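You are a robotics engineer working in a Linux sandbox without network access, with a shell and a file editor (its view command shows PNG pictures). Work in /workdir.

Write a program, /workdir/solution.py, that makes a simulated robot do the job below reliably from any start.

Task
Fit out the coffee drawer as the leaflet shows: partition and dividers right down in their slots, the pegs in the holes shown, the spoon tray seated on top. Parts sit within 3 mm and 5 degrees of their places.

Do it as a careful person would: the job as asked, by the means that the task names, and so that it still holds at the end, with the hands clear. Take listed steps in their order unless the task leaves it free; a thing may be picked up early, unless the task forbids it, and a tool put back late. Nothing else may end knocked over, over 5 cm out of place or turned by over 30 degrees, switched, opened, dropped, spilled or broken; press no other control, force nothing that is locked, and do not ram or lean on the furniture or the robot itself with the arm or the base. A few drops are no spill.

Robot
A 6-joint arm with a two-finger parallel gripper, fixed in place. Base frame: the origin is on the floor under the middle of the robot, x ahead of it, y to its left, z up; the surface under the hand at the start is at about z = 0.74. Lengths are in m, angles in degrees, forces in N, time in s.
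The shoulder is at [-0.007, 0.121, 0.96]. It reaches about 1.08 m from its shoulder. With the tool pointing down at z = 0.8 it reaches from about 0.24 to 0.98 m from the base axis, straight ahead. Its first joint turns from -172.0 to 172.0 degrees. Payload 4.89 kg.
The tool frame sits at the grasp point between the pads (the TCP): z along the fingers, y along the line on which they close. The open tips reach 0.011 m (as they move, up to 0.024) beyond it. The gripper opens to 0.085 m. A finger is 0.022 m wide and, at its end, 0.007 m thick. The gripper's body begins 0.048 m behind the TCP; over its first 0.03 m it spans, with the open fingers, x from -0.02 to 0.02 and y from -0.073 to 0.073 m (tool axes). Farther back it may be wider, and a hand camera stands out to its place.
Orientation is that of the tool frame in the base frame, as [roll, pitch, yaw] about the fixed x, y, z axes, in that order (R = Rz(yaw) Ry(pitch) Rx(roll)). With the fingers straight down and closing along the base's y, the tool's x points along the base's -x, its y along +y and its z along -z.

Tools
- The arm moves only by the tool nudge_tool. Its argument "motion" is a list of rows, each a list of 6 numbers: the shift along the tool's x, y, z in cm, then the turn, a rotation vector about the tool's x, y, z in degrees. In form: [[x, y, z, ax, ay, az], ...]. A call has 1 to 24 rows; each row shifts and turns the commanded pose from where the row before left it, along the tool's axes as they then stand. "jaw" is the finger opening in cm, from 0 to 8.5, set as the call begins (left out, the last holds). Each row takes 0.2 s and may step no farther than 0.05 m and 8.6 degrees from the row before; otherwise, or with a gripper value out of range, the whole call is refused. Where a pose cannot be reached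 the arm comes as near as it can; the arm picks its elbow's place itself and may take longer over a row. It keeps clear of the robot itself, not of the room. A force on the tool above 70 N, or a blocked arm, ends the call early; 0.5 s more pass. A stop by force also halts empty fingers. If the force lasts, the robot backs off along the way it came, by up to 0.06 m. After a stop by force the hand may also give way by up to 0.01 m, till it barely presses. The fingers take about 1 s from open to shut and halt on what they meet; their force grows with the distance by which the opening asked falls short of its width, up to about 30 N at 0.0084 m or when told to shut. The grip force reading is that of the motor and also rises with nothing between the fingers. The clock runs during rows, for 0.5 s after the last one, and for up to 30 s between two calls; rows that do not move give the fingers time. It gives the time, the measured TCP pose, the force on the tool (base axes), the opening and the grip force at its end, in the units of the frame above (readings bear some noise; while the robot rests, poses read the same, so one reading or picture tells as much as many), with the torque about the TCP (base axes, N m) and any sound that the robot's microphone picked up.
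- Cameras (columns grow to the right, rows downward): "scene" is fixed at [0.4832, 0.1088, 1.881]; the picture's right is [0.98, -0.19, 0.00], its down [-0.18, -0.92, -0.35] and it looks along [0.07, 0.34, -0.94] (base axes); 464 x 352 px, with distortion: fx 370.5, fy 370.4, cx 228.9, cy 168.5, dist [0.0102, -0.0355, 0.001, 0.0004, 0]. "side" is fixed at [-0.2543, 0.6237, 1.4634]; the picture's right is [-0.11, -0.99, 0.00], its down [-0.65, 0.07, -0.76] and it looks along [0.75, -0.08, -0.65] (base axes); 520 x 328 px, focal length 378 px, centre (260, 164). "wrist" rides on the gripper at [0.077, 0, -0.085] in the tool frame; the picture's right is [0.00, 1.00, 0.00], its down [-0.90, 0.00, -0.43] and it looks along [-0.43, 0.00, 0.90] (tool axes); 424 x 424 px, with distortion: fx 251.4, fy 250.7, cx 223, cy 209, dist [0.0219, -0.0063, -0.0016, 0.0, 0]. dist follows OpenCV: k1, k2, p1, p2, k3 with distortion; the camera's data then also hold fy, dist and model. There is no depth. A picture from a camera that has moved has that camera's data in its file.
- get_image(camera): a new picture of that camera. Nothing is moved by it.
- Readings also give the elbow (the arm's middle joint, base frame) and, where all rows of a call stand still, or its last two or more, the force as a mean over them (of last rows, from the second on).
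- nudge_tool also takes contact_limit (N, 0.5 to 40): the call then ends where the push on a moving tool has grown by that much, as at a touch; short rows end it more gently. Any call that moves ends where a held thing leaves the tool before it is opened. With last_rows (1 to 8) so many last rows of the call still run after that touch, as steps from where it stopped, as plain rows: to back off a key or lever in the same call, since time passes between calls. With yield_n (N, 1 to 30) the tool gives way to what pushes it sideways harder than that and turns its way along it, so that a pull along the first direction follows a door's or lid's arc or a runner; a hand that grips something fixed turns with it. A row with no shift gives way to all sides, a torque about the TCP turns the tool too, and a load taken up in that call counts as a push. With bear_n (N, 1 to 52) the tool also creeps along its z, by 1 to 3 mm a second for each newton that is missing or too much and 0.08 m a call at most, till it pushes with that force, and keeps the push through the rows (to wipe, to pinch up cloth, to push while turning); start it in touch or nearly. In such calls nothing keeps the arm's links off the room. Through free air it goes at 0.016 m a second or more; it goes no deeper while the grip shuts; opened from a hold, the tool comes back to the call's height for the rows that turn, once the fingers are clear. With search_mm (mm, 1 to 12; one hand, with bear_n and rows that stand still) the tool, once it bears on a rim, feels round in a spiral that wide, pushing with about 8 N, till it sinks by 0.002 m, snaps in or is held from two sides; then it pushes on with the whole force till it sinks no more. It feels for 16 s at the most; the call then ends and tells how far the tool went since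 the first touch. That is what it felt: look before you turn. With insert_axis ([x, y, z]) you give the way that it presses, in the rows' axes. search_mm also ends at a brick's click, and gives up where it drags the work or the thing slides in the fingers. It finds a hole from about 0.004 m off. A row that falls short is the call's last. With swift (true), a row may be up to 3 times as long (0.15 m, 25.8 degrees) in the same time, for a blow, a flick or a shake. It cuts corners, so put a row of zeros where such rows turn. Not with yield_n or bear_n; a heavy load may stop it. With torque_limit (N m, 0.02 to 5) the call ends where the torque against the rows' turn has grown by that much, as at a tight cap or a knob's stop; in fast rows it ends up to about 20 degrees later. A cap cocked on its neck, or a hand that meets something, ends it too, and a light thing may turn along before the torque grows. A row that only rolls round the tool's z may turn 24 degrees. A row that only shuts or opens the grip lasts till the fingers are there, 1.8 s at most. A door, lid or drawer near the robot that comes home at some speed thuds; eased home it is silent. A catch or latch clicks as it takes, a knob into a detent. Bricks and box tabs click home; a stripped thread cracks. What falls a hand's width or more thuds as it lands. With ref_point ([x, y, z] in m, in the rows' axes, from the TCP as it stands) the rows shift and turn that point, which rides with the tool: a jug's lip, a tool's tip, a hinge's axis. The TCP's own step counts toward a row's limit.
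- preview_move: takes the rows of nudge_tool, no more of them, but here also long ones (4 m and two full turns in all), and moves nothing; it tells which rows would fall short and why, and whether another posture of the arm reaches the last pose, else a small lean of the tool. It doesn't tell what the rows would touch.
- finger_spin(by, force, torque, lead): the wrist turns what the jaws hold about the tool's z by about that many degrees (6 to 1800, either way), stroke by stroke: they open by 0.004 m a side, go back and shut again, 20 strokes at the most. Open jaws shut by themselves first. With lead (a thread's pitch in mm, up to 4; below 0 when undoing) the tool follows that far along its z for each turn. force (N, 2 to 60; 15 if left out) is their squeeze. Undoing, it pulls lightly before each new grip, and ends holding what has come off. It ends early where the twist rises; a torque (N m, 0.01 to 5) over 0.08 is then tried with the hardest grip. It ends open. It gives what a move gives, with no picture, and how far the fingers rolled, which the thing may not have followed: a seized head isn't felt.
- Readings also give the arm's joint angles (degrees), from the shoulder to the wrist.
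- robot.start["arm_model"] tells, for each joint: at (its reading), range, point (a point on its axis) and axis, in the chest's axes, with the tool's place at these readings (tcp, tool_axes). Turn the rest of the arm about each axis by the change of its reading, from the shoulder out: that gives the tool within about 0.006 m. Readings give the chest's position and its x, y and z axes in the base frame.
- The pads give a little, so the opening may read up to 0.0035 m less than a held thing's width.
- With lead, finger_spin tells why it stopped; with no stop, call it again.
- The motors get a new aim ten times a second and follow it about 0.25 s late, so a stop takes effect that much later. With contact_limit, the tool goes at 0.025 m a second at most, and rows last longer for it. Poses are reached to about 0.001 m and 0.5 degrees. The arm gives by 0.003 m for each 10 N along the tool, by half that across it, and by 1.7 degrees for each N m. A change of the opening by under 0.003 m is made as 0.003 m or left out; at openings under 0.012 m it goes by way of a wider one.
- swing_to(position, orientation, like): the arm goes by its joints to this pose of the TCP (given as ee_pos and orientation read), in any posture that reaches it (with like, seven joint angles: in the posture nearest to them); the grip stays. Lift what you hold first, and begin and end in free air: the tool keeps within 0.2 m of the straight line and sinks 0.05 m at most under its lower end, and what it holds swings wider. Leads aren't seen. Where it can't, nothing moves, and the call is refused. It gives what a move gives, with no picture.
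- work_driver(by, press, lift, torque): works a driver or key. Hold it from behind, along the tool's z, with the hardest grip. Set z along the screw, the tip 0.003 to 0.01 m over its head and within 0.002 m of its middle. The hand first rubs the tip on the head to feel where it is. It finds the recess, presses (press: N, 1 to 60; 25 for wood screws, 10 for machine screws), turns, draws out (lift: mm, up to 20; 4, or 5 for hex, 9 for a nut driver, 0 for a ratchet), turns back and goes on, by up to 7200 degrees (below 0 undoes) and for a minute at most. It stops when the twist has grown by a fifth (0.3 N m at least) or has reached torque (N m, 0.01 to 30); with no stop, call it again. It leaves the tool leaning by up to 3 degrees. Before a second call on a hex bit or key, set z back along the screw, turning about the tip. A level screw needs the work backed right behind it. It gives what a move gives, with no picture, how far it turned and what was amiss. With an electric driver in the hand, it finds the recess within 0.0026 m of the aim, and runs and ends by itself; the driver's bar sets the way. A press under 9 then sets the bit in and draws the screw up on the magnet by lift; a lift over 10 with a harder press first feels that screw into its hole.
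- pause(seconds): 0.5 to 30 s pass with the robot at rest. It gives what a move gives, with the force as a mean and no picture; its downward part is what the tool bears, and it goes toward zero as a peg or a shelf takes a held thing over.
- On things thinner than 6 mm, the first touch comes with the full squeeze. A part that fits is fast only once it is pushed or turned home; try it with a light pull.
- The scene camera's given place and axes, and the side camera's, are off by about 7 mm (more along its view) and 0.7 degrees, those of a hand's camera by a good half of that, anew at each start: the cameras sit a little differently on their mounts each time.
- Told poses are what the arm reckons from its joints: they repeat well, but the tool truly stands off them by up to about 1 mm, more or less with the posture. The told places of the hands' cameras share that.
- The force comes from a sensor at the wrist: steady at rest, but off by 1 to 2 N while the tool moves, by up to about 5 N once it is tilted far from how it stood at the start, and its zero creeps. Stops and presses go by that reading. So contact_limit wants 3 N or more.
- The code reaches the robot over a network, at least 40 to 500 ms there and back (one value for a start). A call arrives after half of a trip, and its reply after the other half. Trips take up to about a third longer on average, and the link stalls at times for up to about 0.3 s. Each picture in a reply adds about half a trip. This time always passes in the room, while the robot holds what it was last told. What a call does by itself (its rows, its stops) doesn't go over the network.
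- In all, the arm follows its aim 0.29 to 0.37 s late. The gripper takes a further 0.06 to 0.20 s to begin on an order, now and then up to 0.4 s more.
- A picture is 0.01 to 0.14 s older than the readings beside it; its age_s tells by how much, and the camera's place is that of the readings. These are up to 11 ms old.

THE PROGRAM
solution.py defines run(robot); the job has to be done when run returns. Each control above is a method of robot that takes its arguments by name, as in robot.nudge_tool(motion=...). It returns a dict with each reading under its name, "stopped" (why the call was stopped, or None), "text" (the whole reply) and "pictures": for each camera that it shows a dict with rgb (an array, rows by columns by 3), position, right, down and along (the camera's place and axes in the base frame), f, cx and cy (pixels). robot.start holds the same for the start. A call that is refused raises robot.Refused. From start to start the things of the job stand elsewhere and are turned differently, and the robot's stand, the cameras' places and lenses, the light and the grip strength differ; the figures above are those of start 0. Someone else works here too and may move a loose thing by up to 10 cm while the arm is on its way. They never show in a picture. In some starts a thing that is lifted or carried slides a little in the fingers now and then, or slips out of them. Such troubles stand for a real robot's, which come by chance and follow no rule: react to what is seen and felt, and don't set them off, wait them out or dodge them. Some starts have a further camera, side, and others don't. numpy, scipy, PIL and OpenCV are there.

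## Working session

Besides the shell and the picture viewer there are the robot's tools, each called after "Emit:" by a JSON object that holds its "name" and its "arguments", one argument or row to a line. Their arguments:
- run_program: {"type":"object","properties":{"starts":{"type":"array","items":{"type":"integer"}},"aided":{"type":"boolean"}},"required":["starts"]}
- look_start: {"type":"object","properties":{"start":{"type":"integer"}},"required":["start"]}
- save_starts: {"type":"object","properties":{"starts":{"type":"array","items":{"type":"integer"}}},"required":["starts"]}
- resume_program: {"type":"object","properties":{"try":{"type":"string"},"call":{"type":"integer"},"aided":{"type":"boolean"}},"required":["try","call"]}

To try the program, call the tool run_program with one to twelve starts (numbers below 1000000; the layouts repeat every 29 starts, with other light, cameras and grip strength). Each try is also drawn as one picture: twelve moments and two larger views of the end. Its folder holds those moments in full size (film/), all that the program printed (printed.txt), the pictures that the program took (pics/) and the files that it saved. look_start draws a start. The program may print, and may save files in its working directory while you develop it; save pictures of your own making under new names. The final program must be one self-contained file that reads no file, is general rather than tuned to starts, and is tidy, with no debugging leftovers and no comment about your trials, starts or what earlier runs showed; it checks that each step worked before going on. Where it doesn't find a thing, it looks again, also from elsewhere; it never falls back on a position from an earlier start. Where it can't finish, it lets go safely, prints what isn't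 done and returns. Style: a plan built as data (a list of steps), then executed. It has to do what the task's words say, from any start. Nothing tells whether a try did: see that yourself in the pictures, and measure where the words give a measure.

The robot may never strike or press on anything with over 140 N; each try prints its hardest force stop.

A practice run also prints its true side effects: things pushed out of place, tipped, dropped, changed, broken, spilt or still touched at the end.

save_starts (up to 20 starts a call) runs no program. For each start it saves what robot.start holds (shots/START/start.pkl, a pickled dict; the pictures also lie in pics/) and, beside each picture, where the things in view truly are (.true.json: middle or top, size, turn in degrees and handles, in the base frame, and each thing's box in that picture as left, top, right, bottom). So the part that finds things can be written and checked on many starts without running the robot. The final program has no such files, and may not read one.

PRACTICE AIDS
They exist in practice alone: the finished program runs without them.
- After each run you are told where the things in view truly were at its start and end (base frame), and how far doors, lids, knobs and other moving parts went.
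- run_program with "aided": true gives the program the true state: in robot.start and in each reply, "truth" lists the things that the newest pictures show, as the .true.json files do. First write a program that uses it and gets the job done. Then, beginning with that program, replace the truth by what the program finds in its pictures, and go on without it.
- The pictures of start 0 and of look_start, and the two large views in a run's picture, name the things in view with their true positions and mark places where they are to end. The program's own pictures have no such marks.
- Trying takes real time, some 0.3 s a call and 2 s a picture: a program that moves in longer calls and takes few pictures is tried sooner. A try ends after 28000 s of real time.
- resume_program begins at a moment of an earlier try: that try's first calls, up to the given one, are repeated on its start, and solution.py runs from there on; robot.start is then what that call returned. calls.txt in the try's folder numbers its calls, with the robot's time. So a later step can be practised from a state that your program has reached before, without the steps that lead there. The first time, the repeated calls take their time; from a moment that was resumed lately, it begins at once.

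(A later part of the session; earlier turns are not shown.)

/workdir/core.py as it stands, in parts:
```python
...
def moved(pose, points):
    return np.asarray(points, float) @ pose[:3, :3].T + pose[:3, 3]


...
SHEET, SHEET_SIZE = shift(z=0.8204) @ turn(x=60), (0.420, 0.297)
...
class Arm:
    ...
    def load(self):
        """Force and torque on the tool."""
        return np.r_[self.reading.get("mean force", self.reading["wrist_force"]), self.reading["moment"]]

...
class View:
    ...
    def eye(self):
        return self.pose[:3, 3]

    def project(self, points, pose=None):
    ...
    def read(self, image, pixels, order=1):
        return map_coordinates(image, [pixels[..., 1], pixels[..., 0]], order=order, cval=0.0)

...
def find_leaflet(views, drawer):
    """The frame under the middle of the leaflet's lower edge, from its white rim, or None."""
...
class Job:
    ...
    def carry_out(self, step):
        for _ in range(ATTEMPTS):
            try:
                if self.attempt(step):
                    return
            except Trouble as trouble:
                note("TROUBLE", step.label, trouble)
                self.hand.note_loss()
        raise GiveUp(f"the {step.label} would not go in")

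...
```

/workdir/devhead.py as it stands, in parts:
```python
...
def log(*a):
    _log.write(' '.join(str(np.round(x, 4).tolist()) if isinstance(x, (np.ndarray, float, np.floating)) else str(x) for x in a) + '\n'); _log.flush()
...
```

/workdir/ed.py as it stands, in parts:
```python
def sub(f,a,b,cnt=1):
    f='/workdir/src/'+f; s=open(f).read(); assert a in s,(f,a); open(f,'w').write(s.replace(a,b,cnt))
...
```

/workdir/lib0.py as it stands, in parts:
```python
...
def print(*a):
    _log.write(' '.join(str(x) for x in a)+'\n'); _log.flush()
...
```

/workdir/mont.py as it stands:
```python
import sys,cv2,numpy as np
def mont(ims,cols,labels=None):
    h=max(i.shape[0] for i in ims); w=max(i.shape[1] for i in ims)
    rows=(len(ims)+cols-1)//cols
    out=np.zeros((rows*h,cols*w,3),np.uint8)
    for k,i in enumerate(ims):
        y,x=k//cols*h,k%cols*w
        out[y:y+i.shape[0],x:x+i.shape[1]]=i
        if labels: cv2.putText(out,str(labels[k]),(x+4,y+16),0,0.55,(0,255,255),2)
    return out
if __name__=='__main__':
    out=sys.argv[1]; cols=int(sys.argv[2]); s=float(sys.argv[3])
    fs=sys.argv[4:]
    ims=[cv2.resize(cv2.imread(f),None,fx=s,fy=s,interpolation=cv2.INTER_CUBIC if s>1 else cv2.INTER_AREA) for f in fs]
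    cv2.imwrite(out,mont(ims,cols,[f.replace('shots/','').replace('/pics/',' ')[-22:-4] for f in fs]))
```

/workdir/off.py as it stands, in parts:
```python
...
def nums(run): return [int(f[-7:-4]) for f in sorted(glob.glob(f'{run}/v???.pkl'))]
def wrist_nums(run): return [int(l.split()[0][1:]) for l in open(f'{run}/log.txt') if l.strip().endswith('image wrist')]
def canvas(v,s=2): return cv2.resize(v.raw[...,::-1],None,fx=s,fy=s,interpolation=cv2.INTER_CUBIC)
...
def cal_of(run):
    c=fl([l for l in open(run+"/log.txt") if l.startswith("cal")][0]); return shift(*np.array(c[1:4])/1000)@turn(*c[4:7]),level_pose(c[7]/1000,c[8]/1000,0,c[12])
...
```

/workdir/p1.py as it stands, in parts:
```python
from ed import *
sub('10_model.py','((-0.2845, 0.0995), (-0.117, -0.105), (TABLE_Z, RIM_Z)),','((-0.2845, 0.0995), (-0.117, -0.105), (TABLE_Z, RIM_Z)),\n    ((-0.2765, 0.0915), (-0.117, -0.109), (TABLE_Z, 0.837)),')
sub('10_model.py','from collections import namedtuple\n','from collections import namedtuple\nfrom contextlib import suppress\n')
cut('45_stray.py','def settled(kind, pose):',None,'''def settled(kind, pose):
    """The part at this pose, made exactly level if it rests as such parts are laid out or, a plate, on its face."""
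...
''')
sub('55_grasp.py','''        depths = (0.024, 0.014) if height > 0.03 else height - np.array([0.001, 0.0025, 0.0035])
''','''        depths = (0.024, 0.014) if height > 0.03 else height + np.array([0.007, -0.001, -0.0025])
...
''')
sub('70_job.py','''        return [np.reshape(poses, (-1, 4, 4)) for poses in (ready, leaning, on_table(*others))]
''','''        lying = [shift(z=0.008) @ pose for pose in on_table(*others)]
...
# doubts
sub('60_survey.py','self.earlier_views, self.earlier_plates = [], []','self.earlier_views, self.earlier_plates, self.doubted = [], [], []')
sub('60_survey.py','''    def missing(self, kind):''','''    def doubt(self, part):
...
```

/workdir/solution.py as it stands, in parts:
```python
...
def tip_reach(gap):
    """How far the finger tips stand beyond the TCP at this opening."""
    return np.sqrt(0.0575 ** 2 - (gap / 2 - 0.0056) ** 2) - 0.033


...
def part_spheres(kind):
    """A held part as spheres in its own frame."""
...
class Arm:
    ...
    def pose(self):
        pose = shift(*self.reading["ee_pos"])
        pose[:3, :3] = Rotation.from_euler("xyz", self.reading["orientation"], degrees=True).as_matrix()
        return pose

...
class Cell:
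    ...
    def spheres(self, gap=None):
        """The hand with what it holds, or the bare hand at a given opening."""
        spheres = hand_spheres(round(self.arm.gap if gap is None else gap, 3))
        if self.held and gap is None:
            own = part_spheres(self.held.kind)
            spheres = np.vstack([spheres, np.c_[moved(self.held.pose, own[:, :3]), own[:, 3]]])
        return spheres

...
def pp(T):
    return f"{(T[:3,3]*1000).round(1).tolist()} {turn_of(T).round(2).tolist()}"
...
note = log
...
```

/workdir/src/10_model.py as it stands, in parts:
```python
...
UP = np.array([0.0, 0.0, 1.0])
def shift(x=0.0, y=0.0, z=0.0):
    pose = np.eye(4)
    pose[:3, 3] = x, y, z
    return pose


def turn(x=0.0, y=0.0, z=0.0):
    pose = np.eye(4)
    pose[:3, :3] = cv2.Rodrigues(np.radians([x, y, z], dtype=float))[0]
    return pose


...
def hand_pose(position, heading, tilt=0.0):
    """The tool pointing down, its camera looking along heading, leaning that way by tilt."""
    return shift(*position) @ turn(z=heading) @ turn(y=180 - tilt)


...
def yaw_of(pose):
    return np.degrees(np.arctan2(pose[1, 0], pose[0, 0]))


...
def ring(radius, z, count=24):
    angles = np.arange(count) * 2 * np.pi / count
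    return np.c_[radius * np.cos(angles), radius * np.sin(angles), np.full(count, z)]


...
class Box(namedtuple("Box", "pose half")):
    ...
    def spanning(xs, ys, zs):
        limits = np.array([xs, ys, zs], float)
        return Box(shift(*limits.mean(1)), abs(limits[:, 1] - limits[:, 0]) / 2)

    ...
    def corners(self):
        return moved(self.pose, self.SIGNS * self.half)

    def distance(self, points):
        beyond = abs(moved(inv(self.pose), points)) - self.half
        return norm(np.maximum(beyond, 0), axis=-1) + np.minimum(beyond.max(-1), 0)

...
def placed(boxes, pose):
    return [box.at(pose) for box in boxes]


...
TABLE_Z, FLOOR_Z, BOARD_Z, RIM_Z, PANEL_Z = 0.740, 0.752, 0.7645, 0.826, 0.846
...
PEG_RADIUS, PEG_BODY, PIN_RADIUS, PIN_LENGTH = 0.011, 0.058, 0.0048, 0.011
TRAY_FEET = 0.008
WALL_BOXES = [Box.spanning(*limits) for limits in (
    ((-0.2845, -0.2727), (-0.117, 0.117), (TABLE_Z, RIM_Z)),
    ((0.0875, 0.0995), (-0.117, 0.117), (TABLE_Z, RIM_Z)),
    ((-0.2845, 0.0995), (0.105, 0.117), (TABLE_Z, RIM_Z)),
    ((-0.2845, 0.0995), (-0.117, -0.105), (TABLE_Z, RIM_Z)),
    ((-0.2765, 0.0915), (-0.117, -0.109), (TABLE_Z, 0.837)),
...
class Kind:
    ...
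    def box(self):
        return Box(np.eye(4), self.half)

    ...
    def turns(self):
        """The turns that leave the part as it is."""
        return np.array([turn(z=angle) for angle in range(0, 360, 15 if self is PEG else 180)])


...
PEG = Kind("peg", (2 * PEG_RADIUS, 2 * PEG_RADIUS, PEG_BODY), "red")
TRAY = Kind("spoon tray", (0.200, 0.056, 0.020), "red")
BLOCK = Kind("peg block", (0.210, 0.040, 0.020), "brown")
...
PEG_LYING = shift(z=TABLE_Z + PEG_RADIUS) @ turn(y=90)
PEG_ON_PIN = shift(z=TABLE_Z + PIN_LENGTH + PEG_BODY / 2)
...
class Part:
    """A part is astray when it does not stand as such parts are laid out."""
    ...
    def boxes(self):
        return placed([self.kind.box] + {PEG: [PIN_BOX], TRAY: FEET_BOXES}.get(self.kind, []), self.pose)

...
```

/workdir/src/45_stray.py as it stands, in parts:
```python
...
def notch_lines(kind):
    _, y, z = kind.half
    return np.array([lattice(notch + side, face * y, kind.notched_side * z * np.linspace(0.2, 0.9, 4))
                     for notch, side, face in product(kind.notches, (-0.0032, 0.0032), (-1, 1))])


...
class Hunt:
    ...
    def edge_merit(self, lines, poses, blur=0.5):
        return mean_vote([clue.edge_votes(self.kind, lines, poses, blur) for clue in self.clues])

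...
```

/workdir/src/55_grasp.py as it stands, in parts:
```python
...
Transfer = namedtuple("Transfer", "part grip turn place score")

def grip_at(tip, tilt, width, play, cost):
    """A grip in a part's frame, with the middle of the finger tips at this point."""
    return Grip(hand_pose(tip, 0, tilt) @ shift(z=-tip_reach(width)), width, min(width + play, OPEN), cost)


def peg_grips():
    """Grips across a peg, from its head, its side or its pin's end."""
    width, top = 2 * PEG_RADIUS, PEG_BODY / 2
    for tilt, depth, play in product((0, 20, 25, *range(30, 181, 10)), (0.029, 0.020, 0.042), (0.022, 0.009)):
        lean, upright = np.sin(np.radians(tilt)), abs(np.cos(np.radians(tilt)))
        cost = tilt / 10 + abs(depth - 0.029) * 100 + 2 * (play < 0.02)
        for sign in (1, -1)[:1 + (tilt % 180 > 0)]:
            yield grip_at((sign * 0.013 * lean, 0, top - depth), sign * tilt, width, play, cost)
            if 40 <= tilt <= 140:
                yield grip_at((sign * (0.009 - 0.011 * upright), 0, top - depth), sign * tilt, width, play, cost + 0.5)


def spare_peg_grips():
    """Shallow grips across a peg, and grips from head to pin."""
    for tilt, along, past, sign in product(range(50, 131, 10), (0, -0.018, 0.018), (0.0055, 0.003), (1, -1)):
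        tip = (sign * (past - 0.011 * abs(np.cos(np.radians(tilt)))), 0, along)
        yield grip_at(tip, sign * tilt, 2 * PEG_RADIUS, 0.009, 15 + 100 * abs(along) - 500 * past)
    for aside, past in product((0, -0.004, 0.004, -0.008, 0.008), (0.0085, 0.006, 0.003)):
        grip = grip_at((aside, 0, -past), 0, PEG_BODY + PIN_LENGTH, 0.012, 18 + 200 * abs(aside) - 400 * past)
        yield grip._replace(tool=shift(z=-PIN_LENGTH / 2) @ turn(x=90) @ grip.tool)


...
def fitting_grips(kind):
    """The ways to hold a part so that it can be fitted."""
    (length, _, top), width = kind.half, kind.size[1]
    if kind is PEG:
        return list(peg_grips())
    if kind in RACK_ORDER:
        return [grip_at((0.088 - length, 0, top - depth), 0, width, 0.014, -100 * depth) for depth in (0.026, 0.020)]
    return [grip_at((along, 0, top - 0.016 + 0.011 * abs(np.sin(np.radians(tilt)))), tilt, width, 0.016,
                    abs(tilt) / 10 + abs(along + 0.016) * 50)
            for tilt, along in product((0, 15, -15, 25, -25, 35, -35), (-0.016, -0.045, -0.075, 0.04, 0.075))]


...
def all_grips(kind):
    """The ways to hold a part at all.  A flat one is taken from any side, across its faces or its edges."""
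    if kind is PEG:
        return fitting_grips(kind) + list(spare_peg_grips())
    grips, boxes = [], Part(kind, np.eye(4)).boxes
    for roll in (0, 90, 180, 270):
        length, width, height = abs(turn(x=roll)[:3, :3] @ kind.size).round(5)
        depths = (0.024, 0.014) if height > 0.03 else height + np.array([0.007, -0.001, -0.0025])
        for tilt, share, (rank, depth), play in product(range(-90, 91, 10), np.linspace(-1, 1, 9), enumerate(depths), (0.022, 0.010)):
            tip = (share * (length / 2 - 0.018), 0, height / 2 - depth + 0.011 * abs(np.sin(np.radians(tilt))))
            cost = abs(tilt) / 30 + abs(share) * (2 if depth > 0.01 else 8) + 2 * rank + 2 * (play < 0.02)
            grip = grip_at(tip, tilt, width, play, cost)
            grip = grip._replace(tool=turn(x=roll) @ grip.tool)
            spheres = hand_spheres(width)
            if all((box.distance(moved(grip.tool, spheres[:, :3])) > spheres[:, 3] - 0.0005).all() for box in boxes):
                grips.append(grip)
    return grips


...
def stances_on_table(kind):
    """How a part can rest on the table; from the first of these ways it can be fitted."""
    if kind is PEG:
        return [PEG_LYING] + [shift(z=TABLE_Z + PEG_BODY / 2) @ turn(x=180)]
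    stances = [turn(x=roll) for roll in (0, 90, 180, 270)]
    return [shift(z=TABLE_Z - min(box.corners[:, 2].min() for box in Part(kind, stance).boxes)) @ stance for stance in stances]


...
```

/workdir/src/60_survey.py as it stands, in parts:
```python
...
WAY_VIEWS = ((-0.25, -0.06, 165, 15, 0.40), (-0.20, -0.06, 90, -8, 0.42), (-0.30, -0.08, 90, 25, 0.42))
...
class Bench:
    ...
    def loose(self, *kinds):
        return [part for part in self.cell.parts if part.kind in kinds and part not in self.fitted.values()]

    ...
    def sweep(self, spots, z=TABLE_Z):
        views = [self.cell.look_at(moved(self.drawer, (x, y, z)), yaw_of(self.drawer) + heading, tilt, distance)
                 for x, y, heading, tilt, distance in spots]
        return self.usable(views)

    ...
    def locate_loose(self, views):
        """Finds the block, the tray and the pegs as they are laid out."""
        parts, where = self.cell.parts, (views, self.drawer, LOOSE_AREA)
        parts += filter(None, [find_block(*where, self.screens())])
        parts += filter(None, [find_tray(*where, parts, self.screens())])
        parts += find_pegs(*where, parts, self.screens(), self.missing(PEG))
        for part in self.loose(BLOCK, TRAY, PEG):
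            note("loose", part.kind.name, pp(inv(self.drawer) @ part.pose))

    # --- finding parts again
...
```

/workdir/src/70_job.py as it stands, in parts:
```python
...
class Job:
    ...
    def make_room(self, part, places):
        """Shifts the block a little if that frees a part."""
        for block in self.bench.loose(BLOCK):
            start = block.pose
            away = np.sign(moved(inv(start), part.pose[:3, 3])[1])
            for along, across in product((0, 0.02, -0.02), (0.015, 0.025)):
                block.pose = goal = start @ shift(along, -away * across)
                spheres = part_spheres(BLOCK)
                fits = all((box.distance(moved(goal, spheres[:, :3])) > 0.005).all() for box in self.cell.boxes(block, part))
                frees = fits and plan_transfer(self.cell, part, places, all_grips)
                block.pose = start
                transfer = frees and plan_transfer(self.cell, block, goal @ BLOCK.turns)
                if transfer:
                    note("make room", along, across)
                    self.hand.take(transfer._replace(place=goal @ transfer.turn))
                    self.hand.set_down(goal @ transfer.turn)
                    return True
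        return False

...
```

```bash
cd /workdir; python3 sm.py runs/026_*; ls runs/026_start27 | grep -v '^v' | head -20
```

```text
== runs/026_start27 428 calls; The drawer is fitted out.
   #178 cross divider level z 3.3
   #219 STOP stopped in row 3: the held thing left the tool; the com
   #219 TROUBLE back cross divider stopped in row 3: the held thing left the tool; the commanded pose i
   #220 LOST cross divider [-532.7,32.5,800.9] [-0.08,-0.07,80.87]
   #327 peg [0,0] 9.5
   #328 STOP stopped in row 2: it sank and bears again, or is held f
   #328 SEARCH [0.3,0.2,-0.1] [0.1,-0.3,0.23] stopped in row 2: it sank and bears again,or is held from
   #372 peg [0,0] 9.2
   #373 STOP stopped in row 2: it sank and bears again, or is held f
   #373 SEARCH [0.3,-0.0,-0.2] [-0.2,-0.2,0.03] stopped in row 2: it sank and bears again,or is held fr
== runs/026_start28 468 calls; The drawer is fitted out.
   #66 partition [0,0] 3.4
   #69 partition level z 3.0
   #199 cross divider level z 3.8
   #211 cross divider  0.043 False 53.7 [0.1,-1.2,-0.2] [-0.03,-0.02,0.04]
   #214 cross divider level z -2.6
   #385 peg [0,0] 2.
   #394 restage
   #396 STAGE [200.0,-230.0,751.0] [-46.72,80.93,46.72]
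   #418 FOUND peg [201.8,-228.3,752.0] [26.38,110.16,106.49] 0.8867 [458.6,-370.1,752.0] [78.71,51.43,4
== runs/026_start29 430 calls; The drawer is fitted out.
   #261 cross divider level z 2.8
   #360 STOP stopped in row 24: the held thing left the tool; the co
   #360 TROUBLE front right peg stopped in row 24: the held thing left the tool; the commanded pose is 
   #361 LOST peg [23.1,-71.6,884.9] [0.05,-0.2,134.99]
   #367 NOT SEATED verify front right peg [-0.0,0.0,0.0] [0.0,0.0,0.0] 0.0 0
   #376 HUNT peg [27.6,-72.3,803.6] [0.4,-4.97,163.75] 0.3889
   #386 FOUND peg [26.9,-73.0,802.7] [-1.48,-1.18,-177.19] 0.4034 [616.8,348.8,802.7] [1.52,0.45,138.66
== runs/026_start30 479 calls; The drawer is fitted out.
   #49 STOP stopped in row 3: the held thing left the tool; the com
   #49 TROUBLE partition stopped in row 3: the held thing left the tool; the commanded pose is now the
   #50 LOST partition [-357.4,42.6,810.9] [-0.25,-0.22,82.62]
   #381 restage
   #383 STAGE [200.0,-230.0,751.0] [46.72,-80.93,46.72]
   #406 FOUND peg [200.5,-229.6,751.0] [54.57,-72.64,36.56] 0.8639 [643.9,105.9,751.0] [26.88,-84.71,6.
   #422 peg [0,0] 10.6
   #423 STOP stopped in row 2: it sank and bears again, or is held f
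   #423 SEARCH [-1.6,0.7,0.6] [1.02,1.1,-0.84] stopped in row 2: it sank and bears again,or is held fro
   #434 TROUBLE spoon tray the spoon tray is not where it was
   #444 HUNT spoon tray [364.1,56.5,756.9] [2.55,0.39,9.12] 0.9925
   #454 FOUND spoon tray [364.4,55.2,758.4] [-1.92,0.02,9.15] 1.0225 [949.7,226.1,758.4] [-1.82,0.66,-2
== runs/026_start31 423 calls; The drawer is fitted out.
   #378 TROUBLE spoon tray the spoon tray is not where it was
   #389 HUNT spoon tray [330.3,240.3,755.6] [0.05,1.59,-82.97] 0.9658
   #399 FOUND spoon tray [329.6,239.5,757.6] [0.18,-0.51,-83.79] 1.0145 [954.0,282.0,757.6] [-0.04,-0.6
== runs/026_start41 432 calls; The drawer is fitted out.
   #324 peg [0,0] 8.5
   #325 STOP stopped in row 2: it sank and bears again, or is held f
   #325 SEARCH [1.7,-3.3,-0.4] [-1.3,-0.59,-0.74] stopped in row 2: it sank and bears again,or is held 
   #356 restage
   #358 STAGE [200.0,-230.0,751.0] [-46.72,80.93,46.72]
   #380 FOUND peg [200.9,-228.9,751.0] [-86.61,29.39,-18.1] 0.8704 [119.7,-653.2,751.0] [-11.01,116.71,
   #399 peg [0,0] 9.7
   #400 STOP stopped in row 2: it sank and bears again, or is held f
   #400 SEARCH [-0.1,0.2,0.2] [-0.51,0.5,0.17] stopped in row 2: it sank and bears again,or is held fro
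== runs/026_start44 406 calls; The drawer is fitted out.
   #364 peg [0,0] 10.8
   #365 STOP stopped in row 2: it sank and bears again, or is held f
   #365 SEARCH [-0.9,-2.4,0.7] [-0.76,0.29,0.68] stopped in row 2: it sank and bears again,or is held f
   #383 RELOCATE [0.2,-1.3,0.0] [0.0,0.0,-0.19] 0.804 1657
== runs/026_start45 436 calls; The drawer is fitted out.
   #305 peg [0,0] 
   #306 STOP stopped in row 2: it sank and bears again, or is held f
   #306 SEARCH [0.8,-2.3,-0.2] [-1.2,-0.39,-0.94] stopped in row 2: it sank and bears again,or is held 
   #359 restage
   #361 STAGE [200.0,-230.0,751.0] [-69.28,69.28,69.28]
   #385 FOUND peg [200.1,-230.1,751.2] [-14.98,121.78,118.49] 0.9038 [522.0,-348.1,751.2] [59.23,77.46,
   #403 peg [0,0] 11.0
   #404 STOP stopped in row 2: it sank and bears again, or is held f
   #404 SEARCH [-2.6,0.8,-2.9] [-0.34,0.5,0.61] stopped in row 2: it sank and bears again,or is held fr
calls.txt
film
film.png
log.txt
pics
printed.txt
solution.py
start.pkl
```

View /workdir/runs/026_start30/film.png

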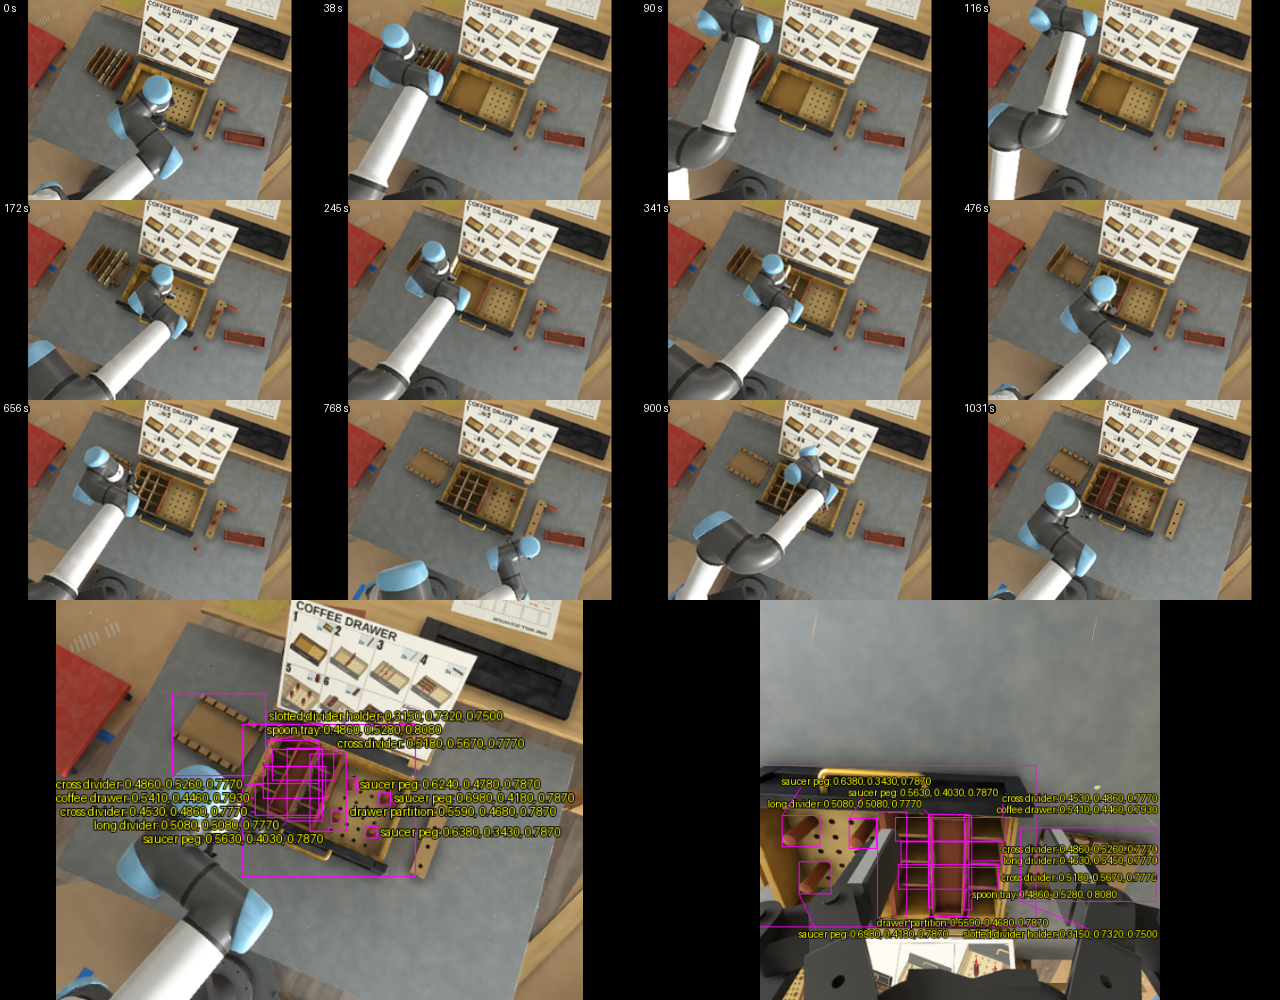

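```bash
cd /workdir && cat > t13.py <<'E'
from off import *
import re
best={}
for run in sorted(glob.glob('runs/0[12]*_start*')):
    if not os.path.exists(run+'/log.txt'): continue
    L=open(run+'/log.txt').read().split('\n'); n=None
    for l in L:
        if l.endswith('image wrist'): n=int(l.split()[0][1:])
        if l.startswith('leaflet') and n: 
            best[int(run.split('start')[1])%29]=(run,n); break
print(sorted(best))
ims=[]
import core; core.note=lambda *a:None
for k in sorted(best):
    run,n=best[k]
    try: corr,dr=cal_of(run)
    except Exception as e: print(k,e); continue
    v=load(run,n,corr=corr); f=find_leaflet([v],dr)
    if f is None: print(k,'none'); continue
    x,y=np.meshgrid(np.linspace(-.21,.21,420),np.linspace(.297,0,297))
    px=v.project(moved(f@SHEET,np.stack([x,y,0*x],-1))).astype(np.float32)
    im=cv2.remap(v.raw[...,::-1].copy(),px,None,cv2.INTER_CUBIC)[140:290,0:320].copy(); cv2.putText(im,str(k),(280,140),0,0.6,(0,0,255),2); ims.append(im)
while len(ims)%5: ims.append(ims[0]*0)
cv2.imwrite('v/a.png',np.vstack([np.hstack(ims[i:i+5]) for i in range(0,len(ims),5)]))
E
python3 t13.py
```

```text
[0, 1, 2, 3, 4, 5, 6, 7, 8, 9, 10, 11, 12, 13, 14, 15, 16, 17, 18, 19, 20, 21, 23, 24, 25, 26, 27, 28]
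```

View /workdir/v/a.png

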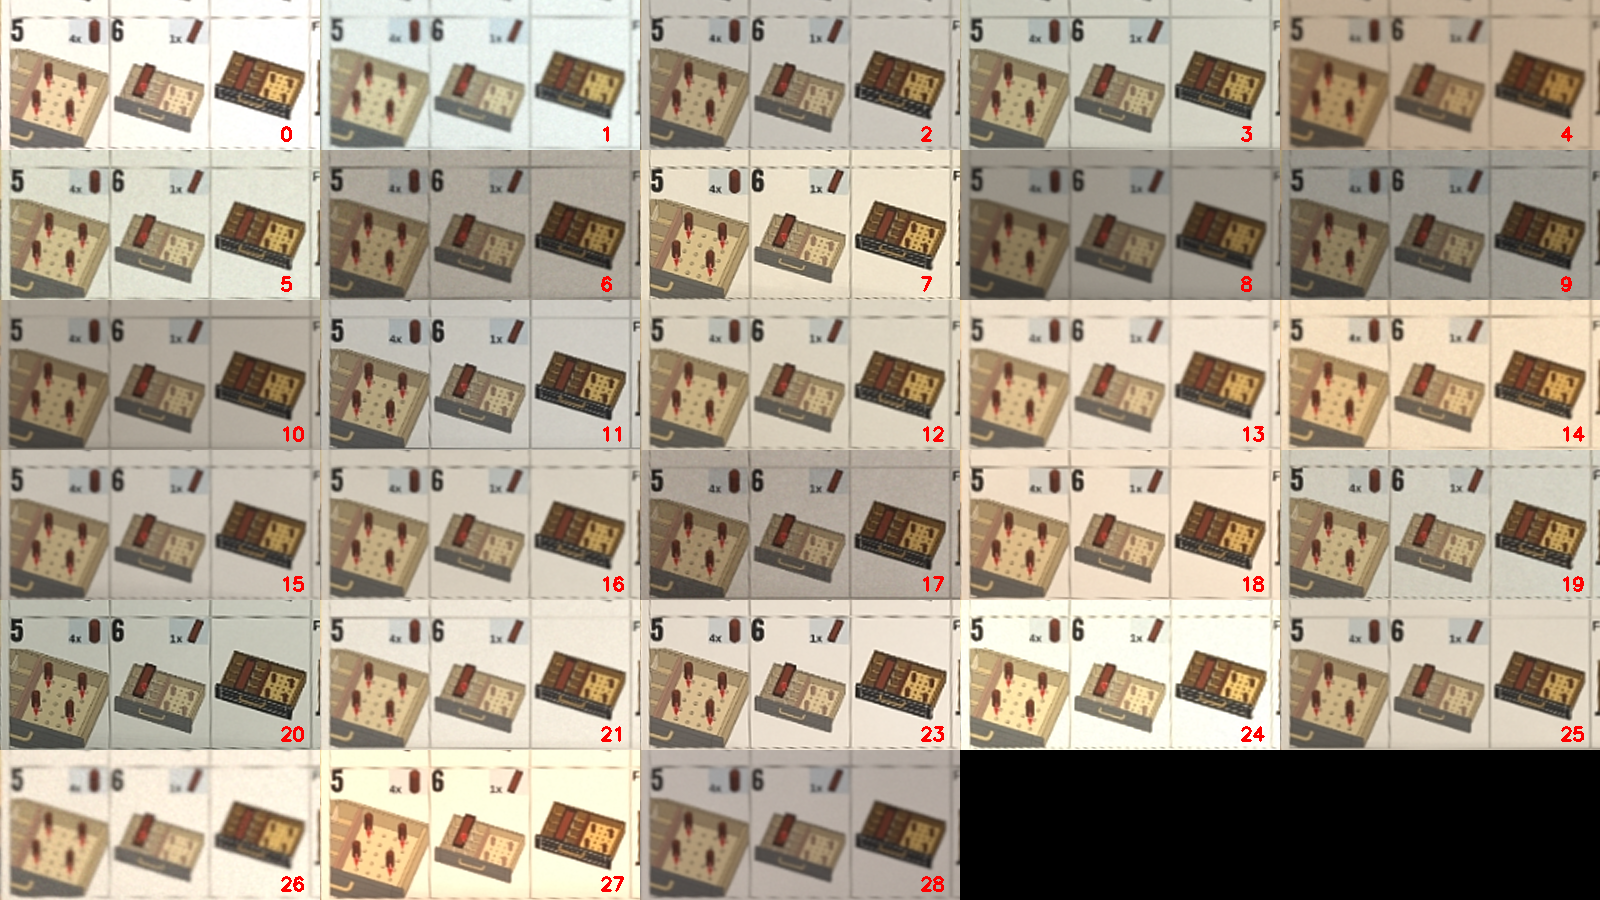

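```bash
cd /workdir && cat > t14.py <<'E'
from off import *
import core; core.note=lambda *a:None
# super-resolved average of the rectified leaflet over all sharp views
acc=[];
x,y=np.meshgrid(np.linspace(-.21,.21,1680),np.linspace(.297,0,1188)); P=np.stack([x,y,0*x],-1)
for run in sorted(glob.glob('runs/0[12]*_start*')):
    if not os.path.exists(run+'/log.txt'): continue
    n=None; k=None
    for l in open(run+'/log.txt'):
        if l.strip().endswith('image wrist'): n=int(l.split()[0][1:])
        if l.startswith('leaflet') and n: k=n; break
    if not k: continue
    try: corr,dr=cal_of(run)
    except Exception: continue
    v=load(run,k,corr=corr); f=find_leaflet([v],dr)
    if f is None: continue
    g=cv2.cvtColor(v.raw,cv2.COLOR_RGB2GRAY).astype(np.float32); sharp=np.percentile(abs(cv2.Laplacian(g,-1))[50:250,100:330],97)/g[50:250,100:330].mean()
    acc.append((sharp,run,k,v,f))
acc.sort(key=lambda a:-a[0]); ref=None; S=[]
for s,run,k,v,f in acc[:14]:
    im=cv2.remap(v.rgb[...,::-1].copy(),v.project(moved(f@SHEET,P)).astype(np.float32),None,cv2.INTER_LANCZOS4)[600:1130,0:1280]
    im=im/np.percentile(im,90)*240; g=im.mean(2).astype(np.float32)
    if ref is None: ref=g
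    W=np.eye(3,dtype=np.float32); _,W=cv2.findTransformECC(ref,g,W,cv2.MOTION_HOMOGRAPHY,(3,60,1e-5),None,5)
    S.append(cv2.warpPerspective(im,W,im.shape[1::-1],flags=cv2.INTER_CUBIC|cv2.WARP_INVERSE_MAP))
m=np.mean(S,0); m=m+2.0*(m-cv2.GaussianBlur(m,(0,0),4))
m=np.clip(m,0,255).astype(np.uint8)
cv2.imwrite('v/a.png',np.hstack([cv2.resize(m[100:520,0:440],None,fx=2,fy=2,interpolation=cv2.INTER_CUBIC),cv2.resize(m[60:480,840:1280],None,fx=2,fy=2,interpolation=cv2.INTER_CUBIC)]))
E
python3 t14.py
```

```text
(no output)
```

View /workdir/v/a.png

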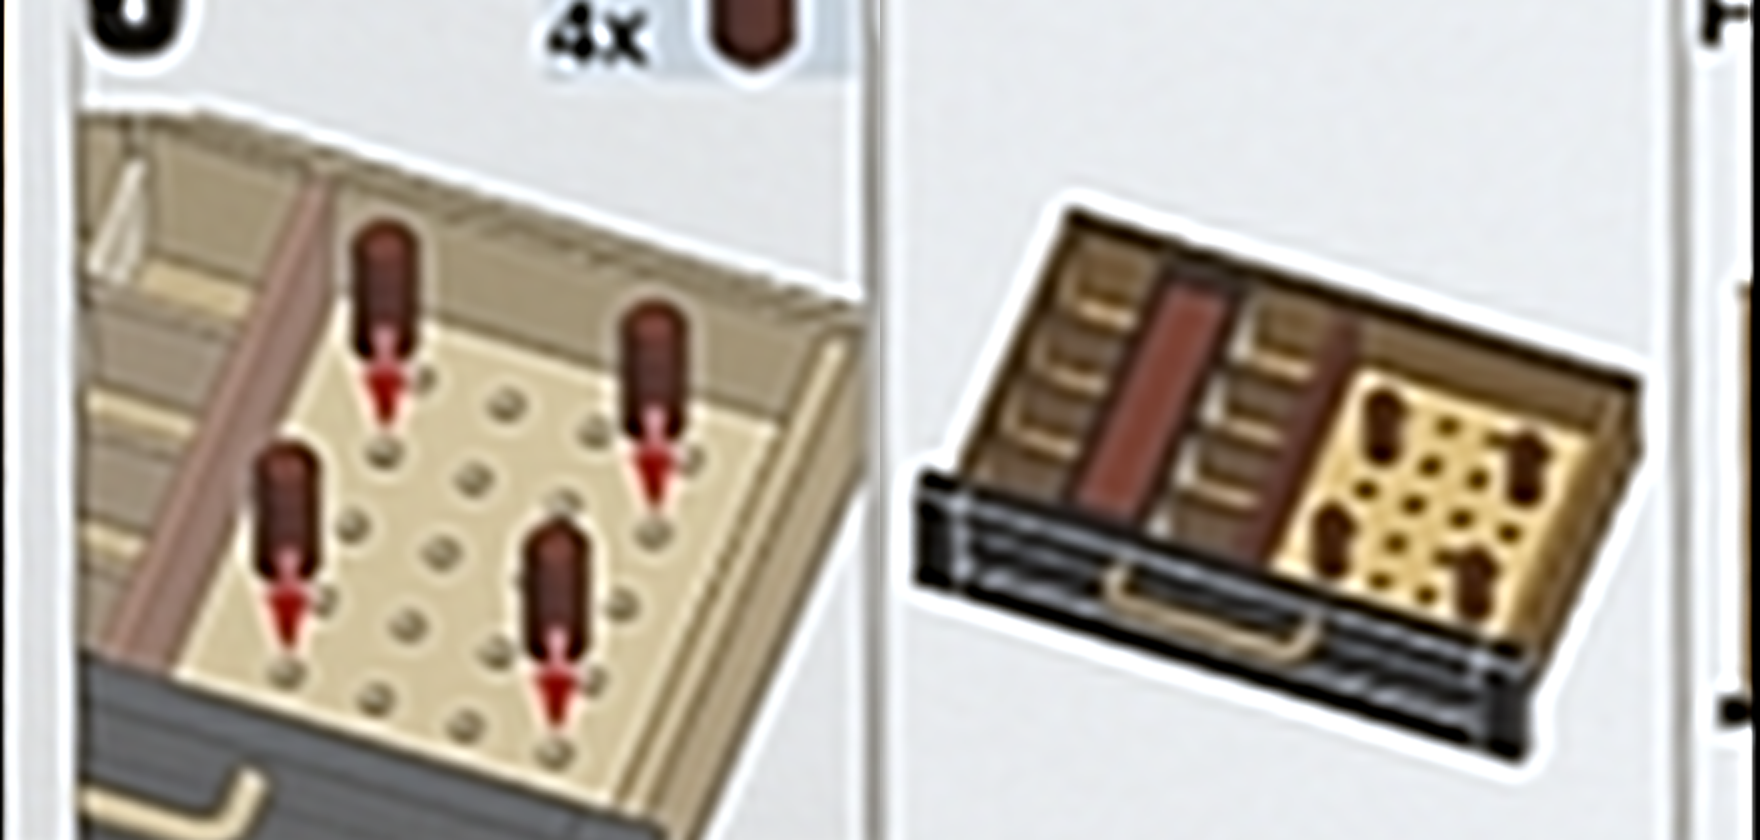

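```bash
cd /workdir && cat > build.py <<'E'
import glob,sys,re
src=''.join(open(f).read() for f in sorted(glob.glob('/workdir/src/[0-9]*.py')))
open('/workdir/core.py','w').write(src)
if len(sys.argv)>1 and sys.argv[1]=='final': src=re.sub(r'(?m)^ *note\(.*\n','',src); compile(src,'s','exec')
elif len(sys.argv)>1: src+=''.join(open('/workdir/'+f).read() for f in sys.argv[1:])
if len(sys.argv)>1: open('/workdir/solution.py','w').write(src)
E
python3 - <<'E'
from ed import *
sub('70_job.py','''                note("TROUBLE", step.label, trouble)
''','''                note("TROUBLE", step.label, trouble)
                print(f"{step.label}: {trouble}")
''')
E
python3 build.py final; python3 lint.py; wc solution.py; awk 'length>120{print FILENAME": "FNR": "length": "$0}' solution.py; python3 -m pyflakes solution.py 2>&1 | head
```

```text
unknown attrs ['SIGNS']
unused ['_b', '_time'] []
  2126  12222 103931 solution.py
solution.py: 192: 121: FEET_BOXES = [Box.spanning((end * 0.056, end * 0.096), (-0.025, 0.025), (-0.010 - TRAY_FEET, -0.010)) for end in (-1, 1)]
solution.py: 854: 126:     points = moved(pose, np.vstack([ring(radius, z, 6) for z in np.linspace(-0.027, 0.027, 7) for radius in (0.005, 0.0095)]))
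solution.py: 882: 122:             if len(yaws) == 1 and any(block.distance(pose[:3, 3] * (1, 1, 0) + TABLE_Z * UP) < 0.001 for block in blocks):
solution.py: 995: 124:         return np.vstack([moved(turn(z=30 * k), ring(0.0095, z, 6)) for k, z in enumerate(np.linspace(-0.0275, 0.0275, 6))])
solution.py: 1104: 123:             return 0.02 * pose[2, 2] + (self.edge_merit(notch_lines(self.kind), pose[None])[0] if self.kind.notches else 0)
solution.py: 1311: 134:         for tilt, share, (rank, depth), play in product(range(-90, 91, 10), np.linspace(-1, 1, 9), enumerate(depths), (0.022, 0.010)):
solution.py: 1358: 133:             transfers.append(Transfer(part, group[k], part.kind.turns[picks[:, k].argmax()], places[puts[:, k].argmax()], scores[k]))
solution.py: 1374: 121:     tools = np.array([hand_pose(top + 0.011 * abs(np.sin(np.radians(tilt))) * UP, heading, tilt) @ shift(z=-tip_reach(0))
solution.py: 1392: 127:     return [shift(z=TABLE_Z - min(box.corners[:, 2].min() for box in Part(kind, stance).boxes)) @ stance for stance in stances]
solution.py: 1434: 126:         return placed(WALL_BOXES, self.drawer) + self.cell.fixtures["leaflet"] + [box for part in parts for box in part.boxes]
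solution.py: 1507: 122:         yaws = np.arange(0, 360, 2) if self.rack is None else yaw_of(inv(self.drawer) @ self.rack) + np.arange(-60, 61, 2)
solution.py: 1574: 123:         self.earlier_views = self.sweep([*WAY_VIEWS, (x + 0.04, 0.7 * y, 90, -8, 0.42), (x + 0.02, 0.7 * y, 20, 15, 0.40)])
solution.py: 1912: 167:             note("  stage", height, arrived, round((self.arm.pose - seat)[2, 3] * 1000, 1), (seat[:3, :3].T @ load[:3]).round(1), (seat[:3, :3].T @ load[3:]).round(2))
solution.py: 2019: 125:         ready = [pose @ spin for transfer, pose in onward if transfer and transfer.score > best - 1.5 for spin in kind.turns]
solution.py: 2032: 125:                 fits = all((box.distance(moved(goal, spheres[:, :3])) > 0.005).all() for box in self.cell.boxes(block, part))
solution.py: 2096: 149:     _log.write(' '.join(str(np.round(x, 4).tolist()) if isinstance(x, (np.ndarray, float, np.floating)) else str(x) for x in a) + '\n'); _log.flush()
solution.py: 2101: 130:         s._r = r; s.start = r.start; s.Refused = r.Refused; s.n = 0; s.truth = r.start.get('truth'); s.gap = r.start['finger_gap']
solution.py: 2109: 143:                 p = dict(list(r['pictures'].values())[0]); p['rgb'] = cv2.imencode('.png', p['rgb'])[1]; p['truth'] = s.truth; p['gap'] = s.gap
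solution.py: 2115: 269:                 log(f"#{s.n} {name[:5]} rows={len(kw.get('motion', []))} {k or ''} t={r.get('clock')} p={r.get('ee_pos')} o={r.get('orientation')} F={r.get('wrist_force')} M={r.get('moment')} gap={r.get('finger_gap')} g={r.get('grip_force')} J={r.get('joint angles')}",
solution.py: 2116: 297:                     ('STOP ' + str(r['stopped'])) if r.get('stopped') else '', {a: b for a, b in r.items() if a not in ('clock','ee_pos','orientation','wrist_force','moment','finger_gap','grip_force','joint angles','stopped','text','pictures','truth','elbow','chest position','chest axes')} or '')
python3.13: No module named pyflakesTraceback (most recent call last):
  File "/workdir/build.py", line 4, in <module>
    if len(sys.argv)>1 and sys.argv[1]=='final': src=re.sub(r'(?m)^ *note\(.*\n','',src); compile(src,'s','exec')
                                                                                          ~~~~~~~^^^^^^^^^^^^^^^^
  File "s", line 1562
    def photograph_way(self):
IndentationError: expected an indented block after 'for' statement on line 1558
```

```bash
cd /workdir && cat > p2.py <<'E'
from ed import *
sub('60_survey.py','''        for part in self.loose(BLOCK, TRAY, PEG):
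            note("loose", part.kind.name, pp(inv(self.drawer) @ part.pose))
''','''        note("\\n".join(f"loose {part.kind.name} {pp(inv(self.drawer) @ part.pose)}" for part in self.loose(BLOCK, TRAY, PEG)))
''')
sub('10_model.py','''FEET_BOXES = [Box.spanning((end * 0.056, end * 0.096), (-0.025, 0.025), (-0.010 - TRAY_FEET, -0.010)) for end in (-1, 1)]''',
'''FEET_BOXES = [Box.spanning((end * 0.056, end * 0.096), (-0.025, 0.025), (-0.010 - TRAY_FEET, -0.010))
              for end in (-1, 1)]''')
sub('40_find.py','''    points = moved(pose, np.vstack([ring(radius, z, 6) for z in np.linspace(-0.027, 0.027, 7) for radius in (0.005, 0.0095)]))
''','''    rings = [ring(radius, z, 6) for z in np.linspace(-0.027, 0.027, 7) for radius in (0.005, 0.0095)]
    points = moved(pose, np.vstack(rings))
''')
sub('40_find.py','''            if len(yaws) == 1 and any(block.distance(pose[:3, 3] * (1, 1, 0) + TABLE_Z * UP) < 0.001 for block in blocks):
''','''            if stance is PEG_ON_PIN and any(block.distance(np.r_[pose[:2, 3], TABLE_Z]) < 0.001 for block in blocks):
''')
sub('45_stray.py','''        return np.vstack([moved(turn(z=30 * k), ring(0.0095, z, 6)) for k, z in enumerate(np.linspace(-0.0275, 0.0275, 6))])
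''','''        heights = np.linspace(-0.0275, 0.0275, 6)
        return np.vstack([moved(turn(z=30 * k), ring(0.0095, z, 6)) for k, z in enumerate(heights)])
''')
sub('45_stray.py','''            return 0.02 * pose[2, 2] + (self.edge_merit(notch_lines(self.kind), pose[None])[0] if self.kind.notches else 0)
''','''            notches = self.edge_merit(notch_lines(self.kind), pose[None])[0] if self.kind.notches else 0
            return notches + 0.02 * pose[2, 2]
''')
sub('55_grasp.py','''    grips, boxes = [], Part(kind, np.eye(4)).boxes
''','''    grips, boxes = [], Part(kind, np.eye(4)).boxes
    tilts, shares = range(-90, 91, 10), np.linspace(-1, 1, 9)
''')
sub('55_grasp.py','product(range(-90, 91, 10), np.linspace(-1, 1, 9), enumerate(depths), (0.022, 0.010))','product(tilts, shares, enumerate(depths), (0.022, 0.010))')
sub('55_grasp.py','''            transfers.append(Transfer(part, group[k], part.kind.turns[picks[:, k].argmax()], places[puts[:, k].argmax()], scores[k]))
''','''            spin, place = part.kind.turns[picks[:, k].argmax()], places[puts[:, k].argmax()]
            transfers.append(Transfer(part, group[k], spin, place, scores[k]))
''')
sub('55_grasp.py','''    tools = np.array([hand_pose(top + 0.011 * abs(np.sin(np.radians(tilt))) * UP, heading, tilt) @ shift(z=-tip_reach(0))
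                      for top in tops for tilt in (0, 20, 40) for heading in range(0, 360, 30)])
''','''    tools = np.array([hand_pose(top + corner_drop(tilt) * UP, heading, tilt) @ shift(z=-tip_reach(0))
                      for top in tops for tilt in (0, 20, 40) for heading in range(0, 360, 30)])
''')
sub('55_grasp.py','top - 0.016 + 0.011 * abs(np.sin(np.radians(tilt)))','top - 0.016 + corner_drop(tilt)')
sub('55_grasp.py','height / 2 - depth + 0.011 * abs(np.sin(np.radians(tilt)))','height / 2 - depth + corner_drop(tilt)')
sub('55_grasp.py','past - 0.011 * abs(np.cos(np.radians(tilt)))','past - corner_drop(90 - tilt)')
sub('55_grasp.py','''        lean, upright = np.sin(np.radians(tilt)), abs(np.cos(np.radians(tilt)))
        cost = tilt / 10 + abs(depth - 0.029) * 100 + 2 * (play < 0.02)
        for sign in (1, -1)[:1 + (tilt % 180 > 0)]:
            yield grip_at((sign * 0.013 * lean, 0, top - depth), sign * tilt, width, play, cost)
            if 40 <= tilt <= 140:
                yield grip_at((sign * (0.009 - 0.011 * upright), 0, top - depth), sign * tilt, width, play, cost + 0.5)
''','''        deep, shallow = 0.013 * np.sin(np.radians(tilt)), 0.009 - corner_drop(90 - tilt)
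        cost = tilt / 10 + abs(depth - 0.029) * 100 + 2 * (play < 0.02)
        for sign in (1, -1)[:1 + (tilt % 180 > 0)]:
            yield grip_at((sign * deep, 0, top - depth), sign * tilt, width, play, cost)
            if 40 <= tilt <= 140:
                yield grip_at((sign * shallow, 0, top - depth), sign * tilt, width, play, cost + 0.5)
''')
sub('55_grasp.py','''def grip_at(tip''','''def corner_drop(tilt):
    """How far the lower corner of a leaning finger tip lies below the tip's middle."""
    return 0.011 * abs(np.sin(np.radians(tilt)))


def grip_at(tip''')
sub('55_grasp.py','''    stances = [turn(x=roll) for roll in (0, 90, 180, 270)]
    return [shift(z=TABLE_Z - min(box.corners[:, 2].min() for box in Part(kind, stance).boxes)) @ stance for stance in stances]
''','''    parts = [Part(kind, turn(x=roll)) for roll in (0, 90, 180, 270)]
    return [shift(z=TABLE_Z - min(box.corners[:, 2].min() for box in part.boxes)) @ part.pose for part in parts]
''')
sub('55_grasp.py','return [PEG_LYING] + [shift(z=TABLE_Z + PEG_BODY / 2) @ turn(x=180)]','return [PEG_LYING, shift(z=TABLE_Z + PEG_BODY / 2) @ turn(x=180)]')
sub('60_survey.py','''        return placed(WALL_BOXES, self.drawer) + self.cell.fixtures["leaflet"] + [box for part in parts for box in part.boxes]
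''','''        boxes = placed(WALL_BOXES, self.drawer) + self.cell.fixtures["leaflet"]
        return boxes + [box for part in parts for box in part.boxes]
''')
sub('60_survey.py','''        yaws = np.arange(0, 360, 2) if self.rack is None else yaw_of(inv(self.drawer) @ self.rack) + np.arange(-60, 61, 2)
''','''        yaws = np.arange(0, 360, 2)
        if self.rack is not None:
            yaws = yaw_of(inv(self.drawer) @ self.rack) + np.arange(-60, 61, 2)
''')
sub('60_survey.py','''        self.earlier_views = self.sweep([*WAY_VIEWS, (x + 0.04, 0.7 * y, 90, -8, 0.42), (x + 0.02, 0.7 * y, 20, 15, 0.40)])
''','''        over_rack = (x + 0.04, 0.7 * y, 90, -8, 0.42), (x + 0.02, 0.7 * y, 20, 15, 0.40)
        self.earlier_views = self.sweep(WAY_VIEWS + over_rack)
''')
sub('70_job.py','''        ready = [pose @ spin for transfer, pose in onward if transfer and transfer.score > best - 1.5 for spin in kind.turns]
''','''        ready = [pose @ kind.turns for transfer, pose in onward if transfer and transfer.score > best - 1.5]
''')
sub('70_job.py','''                spheres = part_spheres(BLOCK)
                fits = all((box.distance(moved(goal, spheres[:, :3])) > 0.005).all() for box in self.cell.boxes(block, part))
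''','''                points = moved(goal, part_spheres(BLOCK)[:, :3])
                fits = all((box.distance(points) > 0.005).all() for box in self.cell.boxes(block, part))
''')
E
python3 p2.py && python3 build.py final; python3 lint.py; wc solution.py; awk 'length>120{print FILENAME": "FNR": "length": "$0}' solution.py; grep -n -E 'note|pp\(' solution.py
```

```text
unknown attrs ['SIGNS']
unused [] []
  2075  11897 100237 solution.py
1793:    def note_loss(self):
1935:                self.hand.note_loss()
2052:        hand.note_loss()
```

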